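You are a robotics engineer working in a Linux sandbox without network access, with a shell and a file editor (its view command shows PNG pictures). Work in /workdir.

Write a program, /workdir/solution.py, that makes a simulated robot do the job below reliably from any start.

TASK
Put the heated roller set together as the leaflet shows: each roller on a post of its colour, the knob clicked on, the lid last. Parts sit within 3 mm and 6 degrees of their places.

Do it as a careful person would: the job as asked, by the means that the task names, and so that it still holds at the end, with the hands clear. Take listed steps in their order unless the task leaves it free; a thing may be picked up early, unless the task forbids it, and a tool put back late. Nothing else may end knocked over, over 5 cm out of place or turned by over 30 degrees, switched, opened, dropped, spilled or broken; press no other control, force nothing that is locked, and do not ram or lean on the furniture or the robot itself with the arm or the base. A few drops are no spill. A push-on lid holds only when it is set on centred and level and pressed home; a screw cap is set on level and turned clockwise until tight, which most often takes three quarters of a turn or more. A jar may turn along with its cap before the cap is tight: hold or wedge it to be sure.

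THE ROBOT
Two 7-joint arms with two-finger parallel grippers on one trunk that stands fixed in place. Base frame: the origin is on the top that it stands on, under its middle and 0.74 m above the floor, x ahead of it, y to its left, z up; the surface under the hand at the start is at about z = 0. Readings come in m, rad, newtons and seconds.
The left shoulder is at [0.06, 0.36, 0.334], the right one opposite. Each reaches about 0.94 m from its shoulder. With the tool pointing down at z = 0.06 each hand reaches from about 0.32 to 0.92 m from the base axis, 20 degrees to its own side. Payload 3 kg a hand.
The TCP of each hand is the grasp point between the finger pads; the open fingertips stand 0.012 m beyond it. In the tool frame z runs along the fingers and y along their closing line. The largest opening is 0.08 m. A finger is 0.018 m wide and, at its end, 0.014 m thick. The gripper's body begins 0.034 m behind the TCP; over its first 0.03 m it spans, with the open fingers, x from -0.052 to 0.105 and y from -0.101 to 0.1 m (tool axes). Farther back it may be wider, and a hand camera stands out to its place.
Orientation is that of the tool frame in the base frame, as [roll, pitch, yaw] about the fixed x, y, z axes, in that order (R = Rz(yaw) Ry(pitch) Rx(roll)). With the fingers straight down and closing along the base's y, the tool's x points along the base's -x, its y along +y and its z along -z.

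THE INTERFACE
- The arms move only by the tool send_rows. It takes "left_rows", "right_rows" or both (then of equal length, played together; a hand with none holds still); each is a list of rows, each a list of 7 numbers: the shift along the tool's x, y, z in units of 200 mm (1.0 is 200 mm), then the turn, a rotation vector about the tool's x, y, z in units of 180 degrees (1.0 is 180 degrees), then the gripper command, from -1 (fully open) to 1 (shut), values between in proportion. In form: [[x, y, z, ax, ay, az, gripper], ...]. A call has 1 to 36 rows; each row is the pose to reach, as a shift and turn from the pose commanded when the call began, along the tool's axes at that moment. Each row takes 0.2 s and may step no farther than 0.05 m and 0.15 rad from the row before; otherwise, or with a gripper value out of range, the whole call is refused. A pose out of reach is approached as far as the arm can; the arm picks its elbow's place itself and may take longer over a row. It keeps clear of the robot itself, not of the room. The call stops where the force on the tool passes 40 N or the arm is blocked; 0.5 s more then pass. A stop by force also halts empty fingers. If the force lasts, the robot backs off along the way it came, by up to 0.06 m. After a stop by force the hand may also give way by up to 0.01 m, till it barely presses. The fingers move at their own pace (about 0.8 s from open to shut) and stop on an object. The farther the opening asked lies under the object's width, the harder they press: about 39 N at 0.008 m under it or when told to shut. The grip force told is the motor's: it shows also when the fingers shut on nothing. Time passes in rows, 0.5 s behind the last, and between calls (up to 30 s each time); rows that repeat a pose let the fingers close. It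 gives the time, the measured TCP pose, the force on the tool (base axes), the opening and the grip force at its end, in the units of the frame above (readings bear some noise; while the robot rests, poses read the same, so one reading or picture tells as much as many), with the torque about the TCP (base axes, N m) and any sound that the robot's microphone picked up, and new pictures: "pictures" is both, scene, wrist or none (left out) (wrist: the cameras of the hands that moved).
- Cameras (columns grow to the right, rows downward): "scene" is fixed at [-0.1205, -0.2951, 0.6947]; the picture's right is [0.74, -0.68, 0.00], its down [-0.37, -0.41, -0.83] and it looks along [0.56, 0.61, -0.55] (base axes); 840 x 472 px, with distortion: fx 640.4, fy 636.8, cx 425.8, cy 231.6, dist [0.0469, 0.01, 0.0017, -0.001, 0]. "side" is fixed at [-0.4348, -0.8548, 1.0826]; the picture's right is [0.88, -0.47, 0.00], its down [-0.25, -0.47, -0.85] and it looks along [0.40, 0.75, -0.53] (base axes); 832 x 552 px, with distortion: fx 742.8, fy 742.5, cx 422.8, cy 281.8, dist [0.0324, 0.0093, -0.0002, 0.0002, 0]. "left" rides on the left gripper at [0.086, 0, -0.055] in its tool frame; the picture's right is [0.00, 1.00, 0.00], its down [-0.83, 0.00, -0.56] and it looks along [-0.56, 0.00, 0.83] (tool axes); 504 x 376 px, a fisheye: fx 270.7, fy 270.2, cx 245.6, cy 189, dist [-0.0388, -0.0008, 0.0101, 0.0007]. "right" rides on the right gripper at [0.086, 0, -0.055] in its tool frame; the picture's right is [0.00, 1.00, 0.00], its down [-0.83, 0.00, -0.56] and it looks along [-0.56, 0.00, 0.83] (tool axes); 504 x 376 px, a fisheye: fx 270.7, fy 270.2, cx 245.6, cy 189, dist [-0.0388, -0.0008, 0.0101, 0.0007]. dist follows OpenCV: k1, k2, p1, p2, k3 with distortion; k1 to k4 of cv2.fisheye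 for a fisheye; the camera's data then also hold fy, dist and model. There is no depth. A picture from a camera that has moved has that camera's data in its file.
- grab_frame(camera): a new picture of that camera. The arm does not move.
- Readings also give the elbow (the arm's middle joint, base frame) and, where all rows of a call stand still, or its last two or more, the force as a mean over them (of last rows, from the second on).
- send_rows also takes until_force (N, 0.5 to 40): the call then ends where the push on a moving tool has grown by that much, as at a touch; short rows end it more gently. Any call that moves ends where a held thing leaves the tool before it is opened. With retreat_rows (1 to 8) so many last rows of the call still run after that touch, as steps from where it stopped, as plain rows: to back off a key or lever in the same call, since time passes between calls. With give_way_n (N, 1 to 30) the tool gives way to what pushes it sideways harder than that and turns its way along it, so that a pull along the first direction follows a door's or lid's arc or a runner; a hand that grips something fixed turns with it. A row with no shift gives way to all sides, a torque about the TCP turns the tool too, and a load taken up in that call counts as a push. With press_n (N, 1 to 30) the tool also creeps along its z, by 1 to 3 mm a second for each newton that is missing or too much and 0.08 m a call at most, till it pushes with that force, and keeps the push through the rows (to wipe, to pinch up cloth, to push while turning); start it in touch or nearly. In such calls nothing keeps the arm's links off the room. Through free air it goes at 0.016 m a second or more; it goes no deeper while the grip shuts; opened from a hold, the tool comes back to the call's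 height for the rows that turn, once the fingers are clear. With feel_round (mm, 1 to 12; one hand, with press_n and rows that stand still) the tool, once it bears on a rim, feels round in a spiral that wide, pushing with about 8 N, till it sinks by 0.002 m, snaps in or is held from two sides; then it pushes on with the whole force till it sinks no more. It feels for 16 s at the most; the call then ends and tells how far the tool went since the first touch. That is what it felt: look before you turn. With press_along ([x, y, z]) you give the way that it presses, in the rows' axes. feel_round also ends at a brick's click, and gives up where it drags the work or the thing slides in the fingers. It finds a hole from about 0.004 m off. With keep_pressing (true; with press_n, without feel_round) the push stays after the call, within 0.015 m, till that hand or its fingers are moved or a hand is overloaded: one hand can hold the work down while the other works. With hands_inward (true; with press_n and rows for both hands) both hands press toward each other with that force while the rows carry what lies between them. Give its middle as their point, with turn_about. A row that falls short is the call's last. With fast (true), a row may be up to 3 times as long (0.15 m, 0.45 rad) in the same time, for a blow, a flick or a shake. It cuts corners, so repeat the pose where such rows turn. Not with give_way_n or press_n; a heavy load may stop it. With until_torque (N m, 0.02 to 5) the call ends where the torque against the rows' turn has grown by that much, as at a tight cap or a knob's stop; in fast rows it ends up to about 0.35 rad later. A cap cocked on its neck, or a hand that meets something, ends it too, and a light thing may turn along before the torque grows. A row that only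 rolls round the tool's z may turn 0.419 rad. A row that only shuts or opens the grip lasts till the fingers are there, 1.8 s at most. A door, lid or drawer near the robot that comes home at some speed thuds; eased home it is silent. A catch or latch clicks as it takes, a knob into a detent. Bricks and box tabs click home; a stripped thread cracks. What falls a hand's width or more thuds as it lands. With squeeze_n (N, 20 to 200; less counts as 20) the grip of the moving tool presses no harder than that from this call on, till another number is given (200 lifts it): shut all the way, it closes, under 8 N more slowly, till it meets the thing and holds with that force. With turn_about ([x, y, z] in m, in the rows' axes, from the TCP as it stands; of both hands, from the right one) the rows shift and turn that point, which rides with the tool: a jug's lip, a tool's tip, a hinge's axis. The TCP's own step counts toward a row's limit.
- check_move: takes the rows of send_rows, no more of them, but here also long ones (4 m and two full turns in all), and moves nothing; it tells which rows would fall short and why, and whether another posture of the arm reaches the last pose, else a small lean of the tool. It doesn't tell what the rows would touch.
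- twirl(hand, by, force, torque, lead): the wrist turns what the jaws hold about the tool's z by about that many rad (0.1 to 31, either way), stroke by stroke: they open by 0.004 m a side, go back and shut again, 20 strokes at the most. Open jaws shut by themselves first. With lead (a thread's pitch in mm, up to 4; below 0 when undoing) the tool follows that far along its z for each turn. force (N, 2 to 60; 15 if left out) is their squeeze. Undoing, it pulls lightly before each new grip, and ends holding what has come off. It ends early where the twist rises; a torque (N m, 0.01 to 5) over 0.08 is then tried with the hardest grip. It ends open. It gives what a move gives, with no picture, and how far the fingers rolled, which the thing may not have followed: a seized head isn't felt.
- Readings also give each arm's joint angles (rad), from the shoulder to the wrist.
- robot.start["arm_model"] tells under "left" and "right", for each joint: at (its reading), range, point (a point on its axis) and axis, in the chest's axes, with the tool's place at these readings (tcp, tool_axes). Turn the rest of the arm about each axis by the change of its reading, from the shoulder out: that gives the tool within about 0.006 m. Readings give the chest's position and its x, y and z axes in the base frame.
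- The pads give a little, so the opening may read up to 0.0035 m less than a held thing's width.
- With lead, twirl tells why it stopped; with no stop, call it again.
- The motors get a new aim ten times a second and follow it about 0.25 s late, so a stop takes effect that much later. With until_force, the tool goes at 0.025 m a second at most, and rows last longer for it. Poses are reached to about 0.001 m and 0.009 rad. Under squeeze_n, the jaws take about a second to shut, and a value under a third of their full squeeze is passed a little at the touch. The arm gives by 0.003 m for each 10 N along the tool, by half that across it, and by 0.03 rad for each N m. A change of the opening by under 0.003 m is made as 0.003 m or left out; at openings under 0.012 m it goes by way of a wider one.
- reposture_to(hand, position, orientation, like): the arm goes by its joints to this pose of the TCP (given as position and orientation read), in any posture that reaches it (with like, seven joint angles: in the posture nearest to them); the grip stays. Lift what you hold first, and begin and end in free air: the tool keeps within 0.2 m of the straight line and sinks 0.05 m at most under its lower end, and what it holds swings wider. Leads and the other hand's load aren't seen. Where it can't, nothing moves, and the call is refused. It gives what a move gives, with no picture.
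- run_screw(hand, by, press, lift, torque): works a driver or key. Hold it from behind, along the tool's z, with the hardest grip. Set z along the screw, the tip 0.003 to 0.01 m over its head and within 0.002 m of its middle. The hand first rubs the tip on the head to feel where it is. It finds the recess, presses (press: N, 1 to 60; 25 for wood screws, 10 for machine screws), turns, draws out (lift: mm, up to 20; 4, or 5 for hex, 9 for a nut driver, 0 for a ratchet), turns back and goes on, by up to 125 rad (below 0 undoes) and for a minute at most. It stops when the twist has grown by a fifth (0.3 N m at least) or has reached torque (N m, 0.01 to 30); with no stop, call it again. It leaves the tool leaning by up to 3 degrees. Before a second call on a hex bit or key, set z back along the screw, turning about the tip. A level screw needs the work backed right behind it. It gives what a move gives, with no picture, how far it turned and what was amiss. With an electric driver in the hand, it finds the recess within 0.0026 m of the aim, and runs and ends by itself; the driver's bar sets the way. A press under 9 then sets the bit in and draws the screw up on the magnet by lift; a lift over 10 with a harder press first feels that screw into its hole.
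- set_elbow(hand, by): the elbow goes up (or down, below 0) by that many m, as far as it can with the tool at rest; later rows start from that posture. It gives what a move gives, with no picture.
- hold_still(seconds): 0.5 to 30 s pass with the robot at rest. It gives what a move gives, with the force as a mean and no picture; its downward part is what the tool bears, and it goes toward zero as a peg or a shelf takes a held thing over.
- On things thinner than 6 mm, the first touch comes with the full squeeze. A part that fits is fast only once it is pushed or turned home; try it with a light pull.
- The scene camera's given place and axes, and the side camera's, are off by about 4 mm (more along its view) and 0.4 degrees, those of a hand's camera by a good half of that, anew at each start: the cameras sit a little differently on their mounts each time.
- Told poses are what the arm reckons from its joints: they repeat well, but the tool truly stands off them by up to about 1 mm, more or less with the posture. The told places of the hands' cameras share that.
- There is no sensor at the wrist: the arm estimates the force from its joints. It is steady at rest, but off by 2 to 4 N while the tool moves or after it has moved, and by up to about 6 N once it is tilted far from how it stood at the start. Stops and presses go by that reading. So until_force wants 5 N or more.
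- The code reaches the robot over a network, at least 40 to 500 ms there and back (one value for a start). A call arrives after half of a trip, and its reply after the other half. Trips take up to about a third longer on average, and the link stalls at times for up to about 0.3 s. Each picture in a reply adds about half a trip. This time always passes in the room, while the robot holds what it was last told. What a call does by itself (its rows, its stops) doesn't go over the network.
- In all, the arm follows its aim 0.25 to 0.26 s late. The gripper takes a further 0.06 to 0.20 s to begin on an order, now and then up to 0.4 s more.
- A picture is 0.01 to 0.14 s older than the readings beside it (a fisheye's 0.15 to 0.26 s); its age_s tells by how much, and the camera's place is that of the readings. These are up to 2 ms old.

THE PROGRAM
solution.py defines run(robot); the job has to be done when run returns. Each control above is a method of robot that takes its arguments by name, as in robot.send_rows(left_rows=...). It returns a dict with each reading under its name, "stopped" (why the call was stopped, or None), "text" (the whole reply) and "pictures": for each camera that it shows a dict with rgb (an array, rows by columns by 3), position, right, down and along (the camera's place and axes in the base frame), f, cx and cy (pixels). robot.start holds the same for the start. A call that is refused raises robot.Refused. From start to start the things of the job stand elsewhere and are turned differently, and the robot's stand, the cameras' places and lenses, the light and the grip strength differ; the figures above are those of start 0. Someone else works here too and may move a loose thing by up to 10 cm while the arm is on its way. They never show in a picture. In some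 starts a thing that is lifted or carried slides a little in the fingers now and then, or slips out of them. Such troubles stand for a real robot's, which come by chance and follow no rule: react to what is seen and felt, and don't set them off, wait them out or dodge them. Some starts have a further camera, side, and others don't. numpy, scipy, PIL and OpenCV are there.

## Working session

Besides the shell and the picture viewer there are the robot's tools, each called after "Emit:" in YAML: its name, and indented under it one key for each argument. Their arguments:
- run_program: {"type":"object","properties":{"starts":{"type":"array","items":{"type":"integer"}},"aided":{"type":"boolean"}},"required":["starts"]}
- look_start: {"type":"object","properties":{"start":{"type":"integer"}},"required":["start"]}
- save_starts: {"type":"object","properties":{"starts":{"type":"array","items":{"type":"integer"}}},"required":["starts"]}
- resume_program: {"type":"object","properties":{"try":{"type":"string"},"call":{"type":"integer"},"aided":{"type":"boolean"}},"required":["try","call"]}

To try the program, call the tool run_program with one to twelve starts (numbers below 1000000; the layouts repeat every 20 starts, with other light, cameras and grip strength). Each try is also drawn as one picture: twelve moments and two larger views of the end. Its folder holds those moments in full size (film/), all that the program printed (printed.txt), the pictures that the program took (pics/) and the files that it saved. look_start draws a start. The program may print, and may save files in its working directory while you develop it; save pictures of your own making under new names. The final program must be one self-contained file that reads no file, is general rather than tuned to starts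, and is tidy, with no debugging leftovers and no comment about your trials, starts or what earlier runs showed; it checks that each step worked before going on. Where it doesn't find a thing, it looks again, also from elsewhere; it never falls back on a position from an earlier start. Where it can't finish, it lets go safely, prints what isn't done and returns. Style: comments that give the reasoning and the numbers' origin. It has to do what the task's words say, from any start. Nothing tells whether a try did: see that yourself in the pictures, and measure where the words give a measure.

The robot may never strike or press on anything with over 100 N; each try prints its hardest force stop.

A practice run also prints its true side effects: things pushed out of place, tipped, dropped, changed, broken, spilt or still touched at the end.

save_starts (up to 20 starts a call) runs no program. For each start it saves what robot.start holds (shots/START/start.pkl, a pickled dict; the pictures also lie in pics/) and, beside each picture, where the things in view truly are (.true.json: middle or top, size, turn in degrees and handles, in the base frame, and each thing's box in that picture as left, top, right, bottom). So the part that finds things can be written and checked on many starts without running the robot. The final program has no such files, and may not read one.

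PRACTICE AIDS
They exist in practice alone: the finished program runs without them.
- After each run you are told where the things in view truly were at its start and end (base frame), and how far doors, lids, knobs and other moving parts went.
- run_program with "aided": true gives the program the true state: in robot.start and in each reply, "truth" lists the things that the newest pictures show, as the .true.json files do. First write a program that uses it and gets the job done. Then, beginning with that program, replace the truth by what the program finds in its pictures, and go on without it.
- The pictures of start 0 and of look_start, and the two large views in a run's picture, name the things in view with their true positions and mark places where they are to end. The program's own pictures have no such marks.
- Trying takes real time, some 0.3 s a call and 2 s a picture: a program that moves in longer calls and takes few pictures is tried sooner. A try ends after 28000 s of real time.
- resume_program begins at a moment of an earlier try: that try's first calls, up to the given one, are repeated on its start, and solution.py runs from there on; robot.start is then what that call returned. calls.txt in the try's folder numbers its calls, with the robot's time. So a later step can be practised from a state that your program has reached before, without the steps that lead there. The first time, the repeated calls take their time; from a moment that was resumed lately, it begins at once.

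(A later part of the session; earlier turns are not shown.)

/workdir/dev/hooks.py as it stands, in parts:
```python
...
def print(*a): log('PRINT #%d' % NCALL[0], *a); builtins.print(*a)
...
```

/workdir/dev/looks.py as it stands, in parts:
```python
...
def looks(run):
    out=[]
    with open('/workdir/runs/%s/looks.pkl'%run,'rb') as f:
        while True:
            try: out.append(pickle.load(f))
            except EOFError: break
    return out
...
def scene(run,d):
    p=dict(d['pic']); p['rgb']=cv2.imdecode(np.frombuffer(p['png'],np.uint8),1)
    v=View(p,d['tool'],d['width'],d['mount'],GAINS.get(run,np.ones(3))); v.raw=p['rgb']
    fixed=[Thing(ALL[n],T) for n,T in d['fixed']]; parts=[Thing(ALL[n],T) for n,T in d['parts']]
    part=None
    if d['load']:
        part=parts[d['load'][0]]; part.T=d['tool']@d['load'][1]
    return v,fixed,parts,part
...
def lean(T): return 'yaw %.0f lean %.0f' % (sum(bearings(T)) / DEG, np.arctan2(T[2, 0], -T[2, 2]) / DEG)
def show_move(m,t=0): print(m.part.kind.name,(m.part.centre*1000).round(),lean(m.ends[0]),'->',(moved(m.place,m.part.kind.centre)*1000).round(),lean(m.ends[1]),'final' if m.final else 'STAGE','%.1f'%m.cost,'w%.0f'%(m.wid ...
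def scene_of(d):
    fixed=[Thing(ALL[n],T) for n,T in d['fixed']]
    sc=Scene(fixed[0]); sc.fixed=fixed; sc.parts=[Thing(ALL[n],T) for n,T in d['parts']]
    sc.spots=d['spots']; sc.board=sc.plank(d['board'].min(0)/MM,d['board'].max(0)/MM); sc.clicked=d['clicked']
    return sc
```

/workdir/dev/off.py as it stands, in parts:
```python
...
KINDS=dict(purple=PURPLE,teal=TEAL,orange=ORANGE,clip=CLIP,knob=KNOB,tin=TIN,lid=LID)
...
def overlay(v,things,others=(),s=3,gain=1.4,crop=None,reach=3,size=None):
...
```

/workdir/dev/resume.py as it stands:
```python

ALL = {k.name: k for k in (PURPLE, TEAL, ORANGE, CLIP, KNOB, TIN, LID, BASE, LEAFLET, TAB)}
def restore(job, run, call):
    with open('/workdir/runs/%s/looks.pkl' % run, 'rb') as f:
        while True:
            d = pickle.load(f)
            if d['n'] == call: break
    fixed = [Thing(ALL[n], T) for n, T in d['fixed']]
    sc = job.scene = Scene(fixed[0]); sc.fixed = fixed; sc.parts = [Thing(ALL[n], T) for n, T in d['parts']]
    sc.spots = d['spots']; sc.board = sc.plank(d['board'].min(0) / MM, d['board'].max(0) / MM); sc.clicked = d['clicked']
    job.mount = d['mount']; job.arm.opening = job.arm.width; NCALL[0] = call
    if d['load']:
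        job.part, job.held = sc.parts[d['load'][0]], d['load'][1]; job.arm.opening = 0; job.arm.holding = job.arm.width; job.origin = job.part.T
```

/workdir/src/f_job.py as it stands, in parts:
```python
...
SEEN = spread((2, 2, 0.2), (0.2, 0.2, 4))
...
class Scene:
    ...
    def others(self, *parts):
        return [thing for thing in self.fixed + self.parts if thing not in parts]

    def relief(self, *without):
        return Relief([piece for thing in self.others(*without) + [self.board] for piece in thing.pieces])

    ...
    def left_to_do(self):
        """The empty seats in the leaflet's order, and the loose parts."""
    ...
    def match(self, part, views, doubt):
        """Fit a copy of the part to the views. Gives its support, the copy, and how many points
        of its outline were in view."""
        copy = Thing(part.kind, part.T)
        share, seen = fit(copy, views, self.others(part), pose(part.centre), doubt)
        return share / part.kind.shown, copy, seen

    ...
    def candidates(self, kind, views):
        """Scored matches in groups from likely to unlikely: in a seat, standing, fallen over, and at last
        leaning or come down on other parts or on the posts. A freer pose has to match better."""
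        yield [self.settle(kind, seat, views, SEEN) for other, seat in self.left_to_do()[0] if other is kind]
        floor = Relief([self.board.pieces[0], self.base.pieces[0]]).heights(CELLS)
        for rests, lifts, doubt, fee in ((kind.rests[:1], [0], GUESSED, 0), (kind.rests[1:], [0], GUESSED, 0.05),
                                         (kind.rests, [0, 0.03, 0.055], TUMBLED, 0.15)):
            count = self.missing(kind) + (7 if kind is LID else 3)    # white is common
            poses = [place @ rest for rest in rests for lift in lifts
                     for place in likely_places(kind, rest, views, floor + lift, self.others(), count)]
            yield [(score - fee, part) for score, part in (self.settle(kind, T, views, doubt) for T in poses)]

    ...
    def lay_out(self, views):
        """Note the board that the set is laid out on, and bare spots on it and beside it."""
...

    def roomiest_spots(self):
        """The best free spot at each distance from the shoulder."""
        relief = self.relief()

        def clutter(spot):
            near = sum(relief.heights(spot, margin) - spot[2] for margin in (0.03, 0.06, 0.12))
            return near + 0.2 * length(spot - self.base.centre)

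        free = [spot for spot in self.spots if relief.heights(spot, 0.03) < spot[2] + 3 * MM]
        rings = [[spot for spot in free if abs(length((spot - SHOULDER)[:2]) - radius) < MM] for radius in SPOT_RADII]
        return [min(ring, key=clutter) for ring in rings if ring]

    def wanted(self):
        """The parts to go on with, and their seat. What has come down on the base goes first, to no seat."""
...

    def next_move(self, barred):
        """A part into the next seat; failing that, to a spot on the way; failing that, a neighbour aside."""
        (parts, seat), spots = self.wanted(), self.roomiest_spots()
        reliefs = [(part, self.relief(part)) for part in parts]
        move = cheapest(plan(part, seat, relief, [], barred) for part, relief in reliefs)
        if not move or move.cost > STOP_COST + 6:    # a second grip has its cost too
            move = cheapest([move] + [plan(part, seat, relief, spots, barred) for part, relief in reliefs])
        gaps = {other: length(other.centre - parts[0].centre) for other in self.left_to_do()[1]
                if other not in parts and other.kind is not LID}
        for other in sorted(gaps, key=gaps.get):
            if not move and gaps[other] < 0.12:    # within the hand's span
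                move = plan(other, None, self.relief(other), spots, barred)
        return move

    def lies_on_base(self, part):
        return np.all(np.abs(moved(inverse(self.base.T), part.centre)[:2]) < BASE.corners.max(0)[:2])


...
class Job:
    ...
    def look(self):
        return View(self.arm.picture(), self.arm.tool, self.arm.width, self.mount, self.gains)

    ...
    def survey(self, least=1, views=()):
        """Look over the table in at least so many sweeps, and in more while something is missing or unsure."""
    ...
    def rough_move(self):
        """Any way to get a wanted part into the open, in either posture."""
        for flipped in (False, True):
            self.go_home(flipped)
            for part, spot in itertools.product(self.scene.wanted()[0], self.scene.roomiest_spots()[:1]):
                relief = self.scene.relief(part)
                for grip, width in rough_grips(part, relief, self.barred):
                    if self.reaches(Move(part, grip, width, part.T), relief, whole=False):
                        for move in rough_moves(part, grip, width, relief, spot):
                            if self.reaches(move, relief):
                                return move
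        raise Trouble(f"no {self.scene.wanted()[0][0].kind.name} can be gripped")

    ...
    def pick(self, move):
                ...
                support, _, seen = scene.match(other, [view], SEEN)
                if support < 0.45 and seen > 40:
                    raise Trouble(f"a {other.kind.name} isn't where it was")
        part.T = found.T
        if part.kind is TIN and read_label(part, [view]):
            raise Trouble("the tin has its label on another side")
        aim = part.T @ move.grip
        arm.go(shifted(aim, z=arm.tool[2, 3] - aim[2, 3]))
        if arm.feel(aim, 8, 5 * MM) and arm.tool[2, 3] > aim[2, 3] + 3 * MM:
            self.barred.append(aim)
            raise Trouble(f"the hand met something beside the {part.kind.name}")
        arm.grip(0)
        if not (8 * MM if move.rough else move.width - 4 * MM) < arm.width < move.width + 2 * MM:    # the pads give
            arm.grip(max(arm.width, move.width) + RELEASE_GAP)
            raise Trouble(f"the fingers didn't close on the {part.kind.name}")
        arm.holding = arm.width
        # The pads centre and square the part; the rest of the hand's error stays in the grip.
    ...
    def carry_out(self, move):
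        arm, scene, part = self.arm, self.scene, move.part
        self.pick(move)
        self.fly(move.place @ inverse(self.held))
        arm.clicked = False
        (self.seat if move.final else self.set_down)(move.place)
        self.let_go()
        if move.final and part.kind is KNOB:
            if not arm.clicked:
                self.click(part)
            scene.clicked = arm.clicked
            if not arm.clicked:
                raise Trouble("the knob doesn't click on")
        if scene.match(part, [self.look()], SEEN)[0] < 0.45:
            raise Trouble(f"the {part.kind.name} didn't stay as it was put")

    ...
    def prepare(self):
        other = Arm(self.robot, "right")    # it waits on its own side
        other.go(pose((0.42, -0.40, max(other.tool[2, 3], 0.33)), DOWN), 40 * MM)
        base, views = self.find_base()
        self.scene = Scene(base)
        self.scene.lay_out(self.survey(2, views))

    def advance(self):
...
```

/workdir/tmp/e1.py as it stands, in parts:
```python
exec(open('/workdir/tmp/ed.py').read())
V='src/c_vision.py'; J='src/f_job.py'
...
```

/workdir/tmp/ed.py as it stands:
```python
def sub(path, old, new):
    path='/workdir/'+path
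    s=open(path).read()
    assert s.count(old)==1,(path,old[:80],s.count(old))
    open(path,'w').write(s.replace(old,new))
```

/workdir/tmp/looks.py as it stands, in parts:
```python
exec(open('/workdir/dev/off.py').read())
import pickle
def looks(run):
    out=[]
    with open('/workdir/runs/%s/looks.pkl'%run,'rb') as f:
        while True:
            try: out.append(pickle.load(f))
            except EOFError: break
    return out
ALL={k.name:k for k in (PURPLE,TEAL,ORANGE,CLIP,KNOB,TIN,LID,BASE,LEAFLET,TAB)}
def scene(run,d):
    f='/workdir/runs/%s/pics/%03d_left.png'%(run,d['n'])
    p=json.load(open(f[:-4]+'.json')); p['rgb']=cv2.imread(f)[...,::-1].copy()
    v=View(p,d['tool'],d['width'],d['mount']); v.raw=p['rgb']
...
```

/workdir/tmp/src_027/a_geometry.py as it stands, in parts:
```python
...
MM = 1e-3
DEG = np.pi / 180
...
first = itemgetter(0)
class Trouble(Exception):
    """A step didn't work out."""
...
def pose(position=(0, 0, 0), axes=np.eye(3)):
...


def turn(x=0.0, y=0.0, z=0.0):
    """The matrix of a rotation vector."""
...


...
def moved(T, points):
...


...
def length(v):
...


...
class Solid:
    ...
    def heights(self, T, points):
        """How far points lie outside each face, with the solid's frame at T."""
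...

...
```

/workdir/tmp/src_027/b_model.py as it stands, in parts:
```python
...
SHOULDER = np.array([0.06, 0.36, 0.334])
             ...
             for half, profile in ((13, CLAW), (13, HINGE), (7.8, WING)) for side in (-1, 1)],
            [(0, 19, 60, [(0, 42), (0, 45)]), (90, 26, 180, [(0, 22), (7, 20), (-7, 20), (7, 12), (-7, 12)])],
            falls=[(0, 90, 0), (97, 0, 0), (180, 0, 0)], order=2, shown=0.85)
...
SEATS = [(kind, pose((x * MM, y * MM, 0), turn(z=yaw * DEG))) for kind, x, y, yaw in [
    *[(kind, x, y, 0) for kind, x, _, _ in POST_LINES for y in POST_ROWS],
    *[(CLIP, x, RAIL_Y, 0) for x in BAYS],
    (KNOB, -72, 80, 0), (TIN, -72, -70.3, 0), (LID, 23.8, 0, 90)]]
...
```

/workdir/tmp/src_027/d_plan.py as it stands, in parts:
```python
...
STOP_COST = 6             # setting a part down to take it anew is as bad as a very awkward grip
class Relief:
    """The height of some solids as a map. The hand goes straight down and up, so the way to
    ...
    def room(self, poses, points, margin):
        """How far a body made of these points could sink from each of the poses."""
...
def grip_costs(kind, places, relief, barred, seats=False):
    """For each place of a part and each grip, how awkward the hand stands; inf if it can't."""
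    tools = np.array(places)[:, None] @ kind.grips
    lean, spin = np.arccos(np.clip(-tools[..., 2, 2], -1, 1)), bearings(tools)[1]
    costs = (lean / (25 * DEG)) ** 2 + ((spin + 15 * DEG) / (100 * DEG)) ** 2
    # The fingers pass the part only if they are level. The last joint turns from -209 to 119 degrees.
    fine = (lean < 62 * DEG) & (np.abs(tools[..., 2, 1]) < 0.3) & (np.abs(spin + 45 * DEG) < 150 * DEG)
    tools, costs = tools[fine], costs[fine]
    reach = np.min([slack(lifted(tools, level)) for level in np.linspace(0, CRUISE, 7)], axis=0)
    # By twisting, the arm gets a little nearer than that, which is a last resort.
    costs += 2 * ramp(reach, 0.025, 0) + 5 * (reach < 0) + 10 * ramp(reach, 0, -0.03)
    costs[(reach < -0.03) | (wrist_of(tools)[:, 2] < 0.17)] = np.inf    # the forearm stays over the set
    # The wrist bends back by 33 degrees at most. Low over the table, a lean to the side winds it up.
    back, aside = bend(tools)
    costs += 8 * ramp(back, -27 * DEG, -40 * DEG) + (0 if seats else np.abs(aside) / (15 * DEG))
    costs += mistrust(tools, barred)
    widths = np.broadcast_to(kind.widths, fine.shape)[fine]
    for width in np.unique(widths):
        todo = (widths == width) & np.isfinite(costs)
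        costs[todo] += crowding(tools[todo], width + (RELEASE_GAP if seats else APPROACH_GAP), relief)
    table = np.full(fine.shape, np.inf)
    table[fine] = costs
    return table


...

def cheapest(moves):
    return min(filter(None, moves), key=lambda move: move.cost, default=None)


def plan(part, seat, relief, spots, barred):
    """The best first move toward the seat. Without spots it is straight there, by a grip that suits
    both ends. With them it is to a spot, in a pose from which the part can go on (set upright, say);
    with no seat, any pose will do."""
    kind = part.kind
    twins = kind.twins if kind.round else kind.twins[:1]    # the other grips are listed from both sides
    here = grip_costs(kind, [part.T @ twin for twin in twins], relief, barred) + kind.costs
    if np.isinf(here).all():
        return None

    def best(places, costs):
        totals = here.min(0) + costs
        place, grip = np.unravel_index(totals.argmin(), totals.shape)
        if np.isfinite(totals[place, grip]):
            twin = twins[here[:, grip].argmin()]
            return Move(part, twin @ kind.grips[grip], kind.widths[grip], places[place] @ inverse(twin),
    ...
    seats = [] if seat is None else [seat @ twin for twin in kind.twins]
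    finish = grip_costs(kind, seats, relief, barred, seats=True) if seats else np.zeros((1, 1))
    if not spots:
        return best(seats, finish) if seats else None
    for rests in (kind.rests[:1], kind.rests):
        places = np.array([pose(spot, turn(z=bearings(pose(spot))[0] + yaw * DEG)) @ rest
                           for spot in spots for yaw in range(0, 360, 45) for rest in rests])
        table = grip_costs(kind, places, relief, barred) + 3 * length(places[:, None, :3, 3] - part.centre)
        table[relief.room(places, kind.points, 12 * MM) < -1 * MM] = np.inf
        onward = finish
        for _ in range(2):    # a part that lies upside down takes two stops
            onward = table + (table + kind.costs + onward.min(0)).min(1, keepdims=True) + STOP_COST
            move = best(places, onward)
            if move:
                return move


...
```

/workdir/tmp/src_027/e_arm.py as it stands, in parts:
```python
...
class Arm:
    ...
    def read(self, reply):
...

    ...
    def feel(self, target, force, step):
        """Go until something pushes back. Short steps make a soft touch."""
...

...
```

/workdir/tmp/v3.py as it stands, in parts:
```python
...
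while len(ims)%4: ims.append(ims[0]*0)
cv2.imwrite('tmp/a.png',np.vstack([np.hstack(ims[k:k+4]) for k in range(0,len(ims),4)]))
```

```bash
cd /workdir; sed -i 's/(7 if kind is LID else 3)/(9 if kind is LID else 3)/' src/f_job.py; sed -i "s/job.mount = d\['mount'\];/job.mount = d['mount']; job.gains = d.get('gains', np.ones(3));/" dev/resume.py
cat > dev/t_mc.py <<'E'
exec(open('/workdir/dev/looks.py').read())
D=[d for d in looks('027_start4012') if d['spots']][0]
def staged(kind,k=0):
    """all earlier seats filled, k of this kind too"""
    sc=scene_of(D); sc.clicked=True; n=0
    for kd,seat in SEATS:
        if kd is kind:
            if n==k: break
            n+=1
        p=[p for p in sc.left_to_do()[1] if p.kind is kd][0]; p.T=sc.base.T@seat
    return sc
def drop(sc,part,rng,rest,region):
    rel=sc.relief(part)
    for _ in range(500):
        xy=rng.uniform(*region); z=Relief(sc.board.pieces).heights(np.r_[xy,0])
        T=pose((*xy,z),turn(z=rng.uniform(0,6.28)))@rest
        if abs(rel.room([T],part.kind.points,0)[0])<1.5*MM and length(xy-SHOULDER[:2])>.15: part.T=T; return
def finish(sc,part,n=6,verbose=False):
    trail=[]
    for _ in range(n):
        t=time.time(); m=sc.next_move([])
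        if not m: return False,trail+['NONE']
        if verbose: show_move(m,time.time()-t)
        trail.append('%s%s %s>%s %.0f'%('' if m.part is part else m.part.kind.name+' ','F' if m.final else 's',lean(m.ends[0]).split()[-1],lean(m.ends[1]).split()[-1],m.cost))
        m.part.T=getattr(m,'rest',m.place)
        if m.final and m.part is part: return True,trail
    return False,trail+['LOOP']
if __name__=='__main__' and len(sys.argv)>3:
    kind=KINDS[sys.argv[1]]; rng=np.random.default_rng(int(sys.argv[4]) if len(sys.argv)>4 else 0)
    region=dict(open=((.3,.15),(.49,.33)),near=((.19,.3),(.3,.63)),far=((.17,.62),(.28,.82)))[sys.argv[2]]
    for r,rest in enumerate(kind.rests):
        if len(sys.argv)>5 and str(r) not in sys.argv[5]: continue
        for i in range(int(sys.argv[3])):
            sc=staged(kind,sum(k is kind for k,_ in SEATS)-1); part=[p for p in sc.left_to_do()[1] if p.kind is kind][0]
            drop(sc,part,rng,rest,region); c=(part.centre*1000).round(); yaw=np.arctan2(*(part.T[:3,:3]@rest[:3,:3].T)[1::-1,0])/DEG; t=time.time()
            ok,trail=finish(sc,part); print('rest',r,c,'%4.0f'%yaw,'ok ' if ok else 'BAD',' | '.join(trail),'%.0fs'%(time.time()-t),flush=True)
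E
(timeout 550 python3 dev/t_mc.py clip open 5 > tmp/o1.txt & timeout 550 python3 dev/t_mc.py clip near 5 > tmp/o2.txt; wait); cat tmp/o1.txt; echo; cat tmp/o2.txt
```

```text
rest 0 [421. 199.  37.]   15 ok  F 5>5 2 1s
rest 0 [303. 296.  37.]  -32 ok  F 20>20 3 1s
rest 0 [415. 281.  37.] -164 ok  F 10>10 7 1s
rest 0 [478. 297.  37.]    1 ok  F 25>25 5 1s
rest 0 [463. 156.  37.]  -97 ok  F 5>5 2 1s
rest 1 [333. 305.  26.] -165 BAD NONE 1s
rest 1 [357. 226.  26.]   10 ok  s -30>60 18 | F 5>5 1 3s
rest 1 [324. 271.  26.] -127 ok  s 50>-40 38 | F 5>5 1 4s
rest 1 [417. 219.  26.]   -1 ok  s 30>30 30 | s -30>60 18 | F 5>5 1 9s
rest 1 [486. 273.  26.] -126 ok  s -30>60 19 | F 5>5 1 3s
rest 2 [241. 590.  36.]  -90 ok  F 10>10 3 1s
rest 2 [241. 590.  36.]  -90 ok  F 10>10 3 1s
rest 2 [241. 590.  36.]  -90 ok  F 10>10 3 1s
rest 2 [241. 590.  36.]  -90 ok  F 10>10 3 1s
rest 2 [241. 590.  36.]  -90 ok  F 10>10 3 1s
rest 3 [489. 169.  37.]  -45 BAD NONE 5s
rest 3 [316. 318.  36.]  157 BAD NONE 5s
rest 3 [382. 228.  37.]  124 BAD NONE 5s
rest 3 [381. 298.  37.] -124 BAD NONE 5s
rest 3 [316. 216.  37.]  -30 BAD NONE 5s

rest 0 [260. 389.  36.]   15 ok  F 30>30 7 1s
rest 0 [192. 568.  36.]  -32 ok  s 20>20 16 | F 5>5 2 3s
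rest 0 [257. 541.  36.] -164 ok  F 20>20 3 1s
rest 0 [284. 311.  36.]  -97 ok  s 55>55 23 | F 5>5 1 3s
rest 0 [209. 585.  36.] -165 ok  F 20>20 3 1s
rest 1 [223. 439.  26.]   10 BAD NONE 1s
rest 1 [204. 521.  26.] -127 BAD NONE 1s
rest 1 [258. 427.  26.]   -1 BAD NONE 1s
rest 1 [269. 473.  26.]  112 BAD NONE 1s
rest 1 [229. 489.  26.]  116 BAD NONE 1s
rest 2 [241. 590.  36.]  -90 ok  F 10>10 3 1s
rest 2 [241. 590.  36.]  -90 ok  F 10>10 3 1s
rest 2 [190. 498.  25.]  -88 BAD NONE 5s
rest 2 [241. 590.  36.]  -90 ok  F 10>10 3 1s
rest 2 [241. 590.  36.]  -90 ok  F 10>10 3 1s
rest 3 [290. 349.  36.] -113 BAD NONE 1s
rest 3 [273. 387.  36.]   56 BAD NONE 1s
rest 3 [259. 366.  36.]  -98 BAD NONE 5s
rest 3 [221. 589.  36.] -133 BAD tin s -5>-5 10 | NONE 12s
rest 3 [264. 545.  36.] -125 BAD NONE 5s
```

```bash
cd /workdir; cat > tmp/e2.py <<'E'
exec(open('/workdir/tmp/ed.py').read())
M='src/b_model.py'; P='src/d_plan.py'
sub(P,"table[relief.room(places, kind.points, 12 * MM) < -1 * MM] = np.inf","table[relief.room(places, kind.points, 12 * MM) < -5 * MM] = np.inf    # the box round a part overstates it")
sub(M,'''            [(0, 19, 60, [(0, 42), (0, 45)]), (90, 26, 180, [(0, 22), (7, 20), (-7, 20), (7, 12), (-7, 12)])],''',
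'''            [(0, 19, 70, [(0, 42), (0, 45)]),
             (90, 26, 180, [(0, 22), (7, 20), (-7, 20), (5, 29), (-5, 29), (7, 10), (-7, 10)])],''')
sub(P,"lean < 62 * DEG","lean < 68 * DEG")
sub('dev/t_mc.py',"if abs(rel.room([T],part.kind.points,0)[0])<1.5*MM","if -4*MM<rel.room([T],part.kind.points,0)[0]<1*MM")
E
python3 tmp/e2.py; (timeout 570 python3 dev/t_mc.py clip open 9 0 123 > tmp/o1.txt & timeout 570 python3 dev/t_mc.py clip near 9 0 0123 > tmp/o2.txt; wait); cat tmp/o1.txt; echo; cat tmp/o2.txt; cat dev/kin.py
```

```text
rest 1 [421. 199.  26.]   15 ok  s 20>20 29 | s -30>60 18 | F 5>5 1 11s
rest 1 [303. 296.  26.]  -32 ok  s 50>-40 19 | F 5>5 1 4s
rest 1 [415. 281.  26.] -164 BAD NONE 1s
rest 1 [478. 297.  26.]    1 BAD NONE 1s
rest 1 [463. 156.  26.]  -97 ok  F 60>-30 17 3s
rest 1 [333. 305.  26.] -165 BAD NONE 1s
rest 1 [357. 226.  26.]   10 ok  s -30>60 18 | F 5>5 1 4s
rest 1 [324. 271.  26.] -127 ok  s 50>-40 38 | F 5>5 1 4s
rest 1 [417. 219.  26.]   -1 ok  s 20>20 28 | s -30>60 18 | F 5>5 1 10s
rest 2 [486. 273.  25.] -126 ok  s -22>-22 50 | s -2>-2 40 | s -37>60 28 | F 5>5 2 17s
rest 2 [431. 220.  25.]   49 BAD NONE 7s
rest 2 [437. 245.  25.]  112 BAD NONE 8s
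rest 2 [392. 310.  25.]  -24 ok  s -32>65 27 | F 5>5 2 4s
rest 2 [368. 253.  25.]  116 BAD NONE 7s
rest 2 [413. 211.  25.]  141 BAD NONE 7s
rest 2 [469. 191.  26.] -136 ok  s -32>65 29 | F 5>5 2 4s
rest 2 [316. 300.  25.]  -77 ok  s -13>-13 45 | s 57>-40 28 | F 5>5 1 10s
rest 2 [345. 308.  25.]   21 ok  s 57>-40 30 | F 5>5 1 4s
rest 3 [364. 177.  37.]  162 BAD NONE 6s
rest 3 [451. 192.  37.]   19 BAD NONE 6s
rest 3 [377. 186.  37.]   33 BAD NONE 6s
rest 3 [410. 204.  37.] -118 BAD NONE 7s
rest 3 [338. 320.  36.]  131 BAD NONE 7s
rest 3 [320. 263.  37.]  -26 ok  s 60>-23 50 | s 57>-40 28 | F 5>5 1 11s
rest 3 [384. 322.  36.]  180 BAD NONE 7s
rest 3 [381. 262.  37.]   -2 BAD NONE 7s
rest 3 [480. 233.  37.]  -87 ok  s -30>53 59 | s 57>-40 32 | F 5>5 1 12s

rest 0 [260. 389.  36.]   15 ok  F 30>30 7 1s
rest 0 [192. 568.  36.]  -32 ok  s 20>20 16 | F 5>5 2 4s
rest 0 [257. 541.  36.] -164 ok  F 20>20 3 1s
rest 0 [284. 311.  36.]  -97 ok  s 25>25 18 | F 5>5 2 4s
rest 0 [209. 585.  36.] -165 ok  F 20>20 3 1s
rest 0 [223. 439.  36.]   10 ok  s 40>40 14 | F 5>5 1 4s
rest 0 [204. 521.  36.] -127 ok  F 25>25 5 1s
rest 0 [258. 427.  36.]   -1 ok  F 30>30 7 1s
rest 0 [266. 428.  36.]   49 ok  F 30>30 8 1s
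rest 1 [269. 473.  26.]  112 BAD NONE 1s
rest 1 [229. 489.  26.]  116 BAD NONE 1s
rest 1 [199. 575.  25.]  -77 BAD tin s -5>-5 10 | NONE 3s
rest 1 [227. 350.  26.]  162 BAD NONE 1s
rest 1 [235. 366.  26.]   33 BAD NONE 1s
rest 1 [212. 611.  25.]  131 ok  tin s 0>0 11 | F 60>-30 25 5s
rest 1 [202. 508.  26.]  -26 BAD NONE 1s
rest 1 [238. 615.  25.]  180 BAD tin s -5>-5 10 | NONE 3s
rest 1 [237. 505.  26.]   -2 ok  s 20>20 37 | s -30>60 19 | F 5>5 1 10s
rest 2 [293. 338.  25.]  -98 BAD NONE 1s
rest 2 [285. 624.  25.]  -16 BAD tin s -5>-5 10 | NONE 4s
rest 2 [206. 621.  25.]  -40 ok  s 3>3 47 | s -37>60 28 | F 5>5 2 12s
rest 2 [249. 446.  25.]  -25 BAD NONE 1s
rest 2 [194. 542.  25.] -139 ok  s 62>-35 38 | F 5>5 1 4s
rest 2 [193. 537.  25.]    6 ok  s 33>33 51 | s -37>60 28 | F 5>5 2 10s
rest 2 [273. 469.  25.]  -26 BAD NONE 1s
rest 2 [197. 578.  25.]   24 ok  s -13>-13 66 | s 57>-40 28 | F 5>5 1 10s
rest 2 [228. 442.  25.]  -12 BAD NONE 1s
rest 3 [222. 493.  36.] -161 ok  s 50>-33 60 | s 57>-40 30 | F 5>5 1 10s
rest 3 [279. 485.  36.]  104 BAD NONE 6s
rest 3 [255. 580.  36.]   52 BAD tin s -5>-5 10 | NONE 13s
rest 3 [280. 437.  36.]  -61 BAD NONE 7s
rest 3 [262. 390.  36.] -107 BAD NONE 6s
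rest 3 [294. 342.  36.]  -49 BAD NONE 6s
rest 3 [197. 426.  36.]  155 ok  s -40>43 72 | s -37>60 28 | F 5>5 2 11s
rest 3 [244. 622.  36.]  -81 BAD tin s -5>-5 13 | NONE 16s
rest 3 [224. 389.  36.]  -49 BAD NONE 7s
import numpy as np, pickle
from scipy.spatial.transform import Rotation as Rot
def rod(a,t):
    K=np.array([[0,-a[2],a[1]],[a[2],0,-a[0]],[-a[1],a[0],0]]); return np.eye(3)+np.sin(t)*K+(1-np.cos(t))*K@K
class Kin:
    def __init__(s,start,hand):
        m=start['arm_model'][hand]; c=np.array(start['chest position']); A=np.array(start['chest axes']).T
        s.q0=np.array(m['at']); s.lo,s.hi=np.array(m['range']).T
        s.pts=np.array(m['point'])@A.T+c; s.ax=np.array(m['axis'])@A.T; s.ax/=np.linalg.norm(s.ax,axis=1)[:,None]
        s.tcp=A@np.array(m['tcp'])+c; s.R0=Rot.from_matrix(A@np.array(m['tool_axes']).T).as_matrix()
    def fk(s,q):
        R=np.eye(3); t=np.zeros(3); P=[];X=[]
        for i in range(7):
            P.append(R@s.pts[i]+t); X.append(R@s.ax[i])
            Ri=rod(s.ax[i],q[i]-s.q0[i]); t=t+R@(s.pts[i]-Ri@s.pts[i]); R=R@Ri
        return R@s.tcp+t,R@s.R0,np.array(P),np.array(X)
    def ik(s,p,R,q,margin=0.03,it=80):
        q=np.array(q,float); lo,hi=s.lo+margin,s.hi-margin
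        for _ in range(it):
            pc,Rc,P,X=s.fk(q)
            e=np.r_[p-pc,0.3*Rot.from_matrix(R@Rc.T).as_rotvec()]
            if np.linalg.norm(e)<2e-4: return q
            J=np.vstack([np.cross(X,pc-P).T,0.3*X.T]); free=np.ones(7,bool)
            for _ in range(3):
                Jf=J*free; dq=Jf.T@np.linalg.solve(Jf@Jf.T+1e-4*np.eye(6),e)
                bad=((q>=hi)&(dq>0))|((q<=lo)&(dq<0))
                if not bad.any(): break
                free&=~bad
            dq*=min(1,0.3/max(np.abs(dq).max(),1e-9)); q=np.clip(q+dq,lo,hi)
        return None
```

```bash
cd /workdir; cat > tmp/e3.py <<'E'
exec(open('/workdir/tmp/ed.py').read())
M='src/b_model.py'; P='src/d_plan.py'; J='src/f_job.py'
sub(M,"(0, 19, 70, [(0, 42), (0, 45)])","(0, 19, 115, [(0, 42), (0, 45)])")
sub(P,'''def cheapest(moves):''','''def take_costs(part, relief, barred):
    """The turns that leave a part the same, and for each the cost of every grip where it lies."""
    kind = part.kind
    twins = kind.twins if kind.round else kind.twins[:1]    # the other grips are listed from both sides
    return twins, grip_costs(kind, [part.T @ twin for twin in twins], relief, barred) + kind.costs


def cheapest(moves):''')
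sub(P,'''    kind = part.kind
    twins = kind.twins if kind.round else kind.twins[:1]    # the other grips are listed from both sides
    here = grip_costs(kind, [part.T @ twin for twin in twins], relief, barred) + kind.costs
''','''    kind, (twins, here) = part.kind, take_costs(part, relief, barred)
''')
sub(P,'''        for _ in range(2):    # a part that lies upside down takes two stops''','''        for _ in range(3):    # one that is upside down is laid flat, turned round and then set upright''')
sub(J,'''    def roomiest_spots(self):
        """The best free spot at each distance from the shoulder."""
        relief = self.relief()

''','''    def roomiest_spots(self, relief, count=1):
        """The best free spots at each distance from the shoulder."""
''')
sub(J,"return [min(ring, key=clutter) for ring in rings if ring]","return [spot for ring in rings for spot in sorted(ring, key=clutter)[:count]]")
a=open('/workdir/'+J).read(); i=a.index("    def next_move(self, barred):"); j=a.index("    def lies_on_base")
sub(J,a[i:j],'''    def in_the_way(self, part, barred):
        """The nearest loose parts, as many as have to go for the part to be gripped; the decisive one first."""
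        gaps = {other: length(moved(other.T, other.kind.points) - part.centre).min()
                for other in self.left_to_do()[1] if other is not part}
        near = [other for other in sorted(gaps, key=gaps.get) if gaps[other] < 0.11]    # within the hand's span
        for count in range(len(near) + 1):
            if np.isfinite(take_costs(part, self.relief(part, *near[:count]), barred)[1]).any():
                return near[:count][::-1]
        return []

    def next_move(self, barred):
        """A part into the next seat; failing that, to a spot on the way; failing that, a neighbour aside."""
        def best(parts, seat, count):
            reliefs = [(part, self.relief(part)) for part in parts]
            return cheapest(plan(part, seat, relief, self.roomiest_spots(relief, count), barred)
                            for part, relief in reliefs)

        parts, seat = self.wanted()
        move = best(parts, seat, 0)
        if not move or move.cost > STOP_COST + 6:    # a second grip has its cost too
            move = cheapest([move, best(parts, seat, 1)]) or best(parts, seat, 4)
        for other in [] if move else [other for part in parts for other in self.in_the_way(part, barred)]:
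            move = move or best([other], None, 2)
        return move

''')
sub(J,"self.scene.roomiest_spots()[:1]):","self.scene.roomiest_spots(self.scene.relief())[:1]):")
sub(J,"if arm.feel(aim, 8, 5 * MM) and","if arm.feel(aim, 8, 3 * MM) and")
sub(J,'''        if scene.match(part, [self.look()], SEEN)[0] < 0.45:
''','''        if move.rough:
            raise Trouble(f"the {part.kind.name} was only just got into the open, and may lie any way")
        if scene.match(part, [self.look()], SEEN)[0] < 0.45:
''')
sub(J,'''        self.scene.lay_out(self.survey(2, views))
''','''        views = self.survey(2, views)
        if len(self.scene.parts) < len(SEATS):    # it may have been moved between two pictures
            views = self.survey(2)
        self.scene.lay_out(views)
''')
E
python3 tmp/e3.py; (timeout 570 python3 dev/t_mc.py clip open 9 0 12 > tmp/o1.txt & timeout 570 python3 dev/t_mc.py clip open 9 1 32 > tmp/o2.txt; wait); cat tmp/o1.txt; echo; cat tmp/o2.txt
```

```text
rest 1 [421. 199.  26.]   15 ok  s 0>0 26 | s -30>60 19 | F 5>5 1 13s
rest 1 [303. 296.  26.]  -32 ok  s 50>-40 19 | F 5>5 1 5s
rest 1 [415. 281.  26.] -164 ok  s 0>0 29 | s -25>65 16 | F 5>5 1 13s
rest 1 [478. 297.  26.]    1 BAD NONE 3s
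rest 1 [463. 156.  26.]  -97 ok  F 60>-30 17 4s
rest 1 [333. 305.  26.] -165 BAD NONE 3s
rest 1 [357. 226.  26.]   10 ok  s -30>60 19 | F 5>5 1 5s
rest 1 [324. 271.  26.] -127 ok  s 50>-40 38 | F 5>5 1 5s
rest 1 [417. 219.  26.]   -1 ok  s 0>0 25 | s -30>60 19 | F 5>5 1 13s
rest 2 [486. 273.  25.] -126 ok  s -22>-22 53 | s -37>60 28 | F 5>5 2 13s
rest 2 [431. 220.  25.]   49 ok  s 2>2 38 | s 57>-40 28 | F 5>5 1 13s
rest 2 [437. 245.  25.]  112 ok  s 2>2 38 | s 57>-40 28 | F 5>5 1 13s
rest 2 [392. 310.  25.]  -24 ok  s 57>-40 32 | F 5>5 1 5s
rest 2 [368. 253.  25.]  116 ok  s 2>2 39 | s 57>-40 28 | F 5>5 1 14s
rest 2 [413. 211.  25.]  141 ok  s 2>2 38 | s 57>-40 28 | F 5>5 1 14s
rest 2 [469. 191.  26.] -136 ok  s -22>-22 45 | s -37>60 28 | F 5>5 2 13s
rest 2 [316. 300.  25.]  -77 ok  s -13>-13 45 | s 57>-40 28 | F 5>5 1 13s
rest 2 [345. 308.  25.]   21 ok  s 57>-40 30 | F 5>5 1 5s

rest 2 [397. 321.  25.]   52 BAD NONE 3s
rest 2 [480. 206.  26.]  152 ok  s 2>2 39 | s 57>-40 28 | F 5>5 1 14s
rest 2 [457. 224.  25.] -162 ok  s 53>53 63 | s 57>-40 32 | F 5>5 1 14s
rest 2 [305. 286.  25.] -166 ok  s 23>23 46 | s -37>60 28 | F 5>5 2 13s
rest 2 [363. 292.  25.]  109 ok  s 7>7 40 | s 57>-40 28 | F 5>5 1 13s
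rest 2 [386. 174.  26.]  145 ok  s 57>-40 31 | F 5>5 1 5s
rest 2 [339. 197.  25.]  -90 ok  s 3>3 40 | s -37>60 28 | F 5>5 2 13s
rest 2 [353. 237.  25.]   -7 ok  s 57>-40 30 | F 5>5 1 5s
rest 2 [483. 280.  25.] -165 BAD NONE 3s
rest 3 [353. 179.  37.]  -11 ok  s 60>-23 47 | s 57>-40 28 | F 5>5 1 14s
rest 3 [398. 171.  37.] -136 ok  s -25>58 74 | s 57>-40 32 | F 5>5 1 13s
rest 3 [448. 260.  37.]  -30 ok  s 60>-23 51 | s 57>-40 28 | F 5>5 1 14s
rest 3 [308. 245.  37.]  165 ok  s 50>-33 65 | s 57>-40 30 | F 5>5 1 14s
rest 3 [312. 265.  37.]  -53 ok  s -20>-20 62 | s 60>-23 46 | s 57>-40 28 | F 5>5 1 22s
rest 3 [413. 197.  37.]  -58 ok  s 60>-23 51 | s 57>-40 28 | F 5>5 1 13s
rest 3 [397. 242.  37.]  -89 ok  s 0>0 58 | s 60>-23 46 | s 57>-40 28 | F 5>5 1 21s
rest 3 [328. 298.  37.] -114 ok  s 15>15 62 | s 60>-23 46 | s 57>-40 28 | F 5>5 1 20s
rest 3 [450. 184.  37.]  -71 ok  s -35>48 54 | s 57>-40 32 | F 5>5 1 12s
```

```bash
cd /workdir; cat > tmp/v4.py <<'E'
exec(open('/workdir/dev/looks.py').read())
ims=[]
for run,a,b in eval(sys.argv[1]):
  for d in looks(run):
    if not(a<=d['n']<=b) or d['stage']=='survey': continue
    v,fixed,parts,held=scene(run,d)
    sc=scene_of(d); p=min(sc.parts,key=lambda p:length((p.centre-d['tool'][:3,3])[:2]))
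    if d['load']: p=sc.parts[d['load'][0]]; p.T=d['tool']@d['load'][1]
    s,c,n=sc.match(p,[v],SEEN)
    for q in (p,c):
        im=overlay(v,[q],sc.others(p),s=3,crop=p.centre,size=125,gain=1.6)
        cv2.putText(im,'%d %s'%(d['n'],d['stage']) if q is p else '%.2f %.1fmm'%(s,length(c.centre-p.centre)*1000),(4,16),0,.55,(255,255,255),1); ims.append(im)
ims=ims[:40]
while len(ims)%8: ims.append(ims[0]*0)
cv2.imwrite('tmp/a.png',np.vstack([np.hstack(ims[k:k+8]) for k in range(0,len(ims),8)]))
E
python3 tmp/v4.py "[('027_start2007',460,500),('027_start2007',587,600),('027_start2007',1183,1234),('027_start2005',539,575)]"
```

```text
(no output)
```

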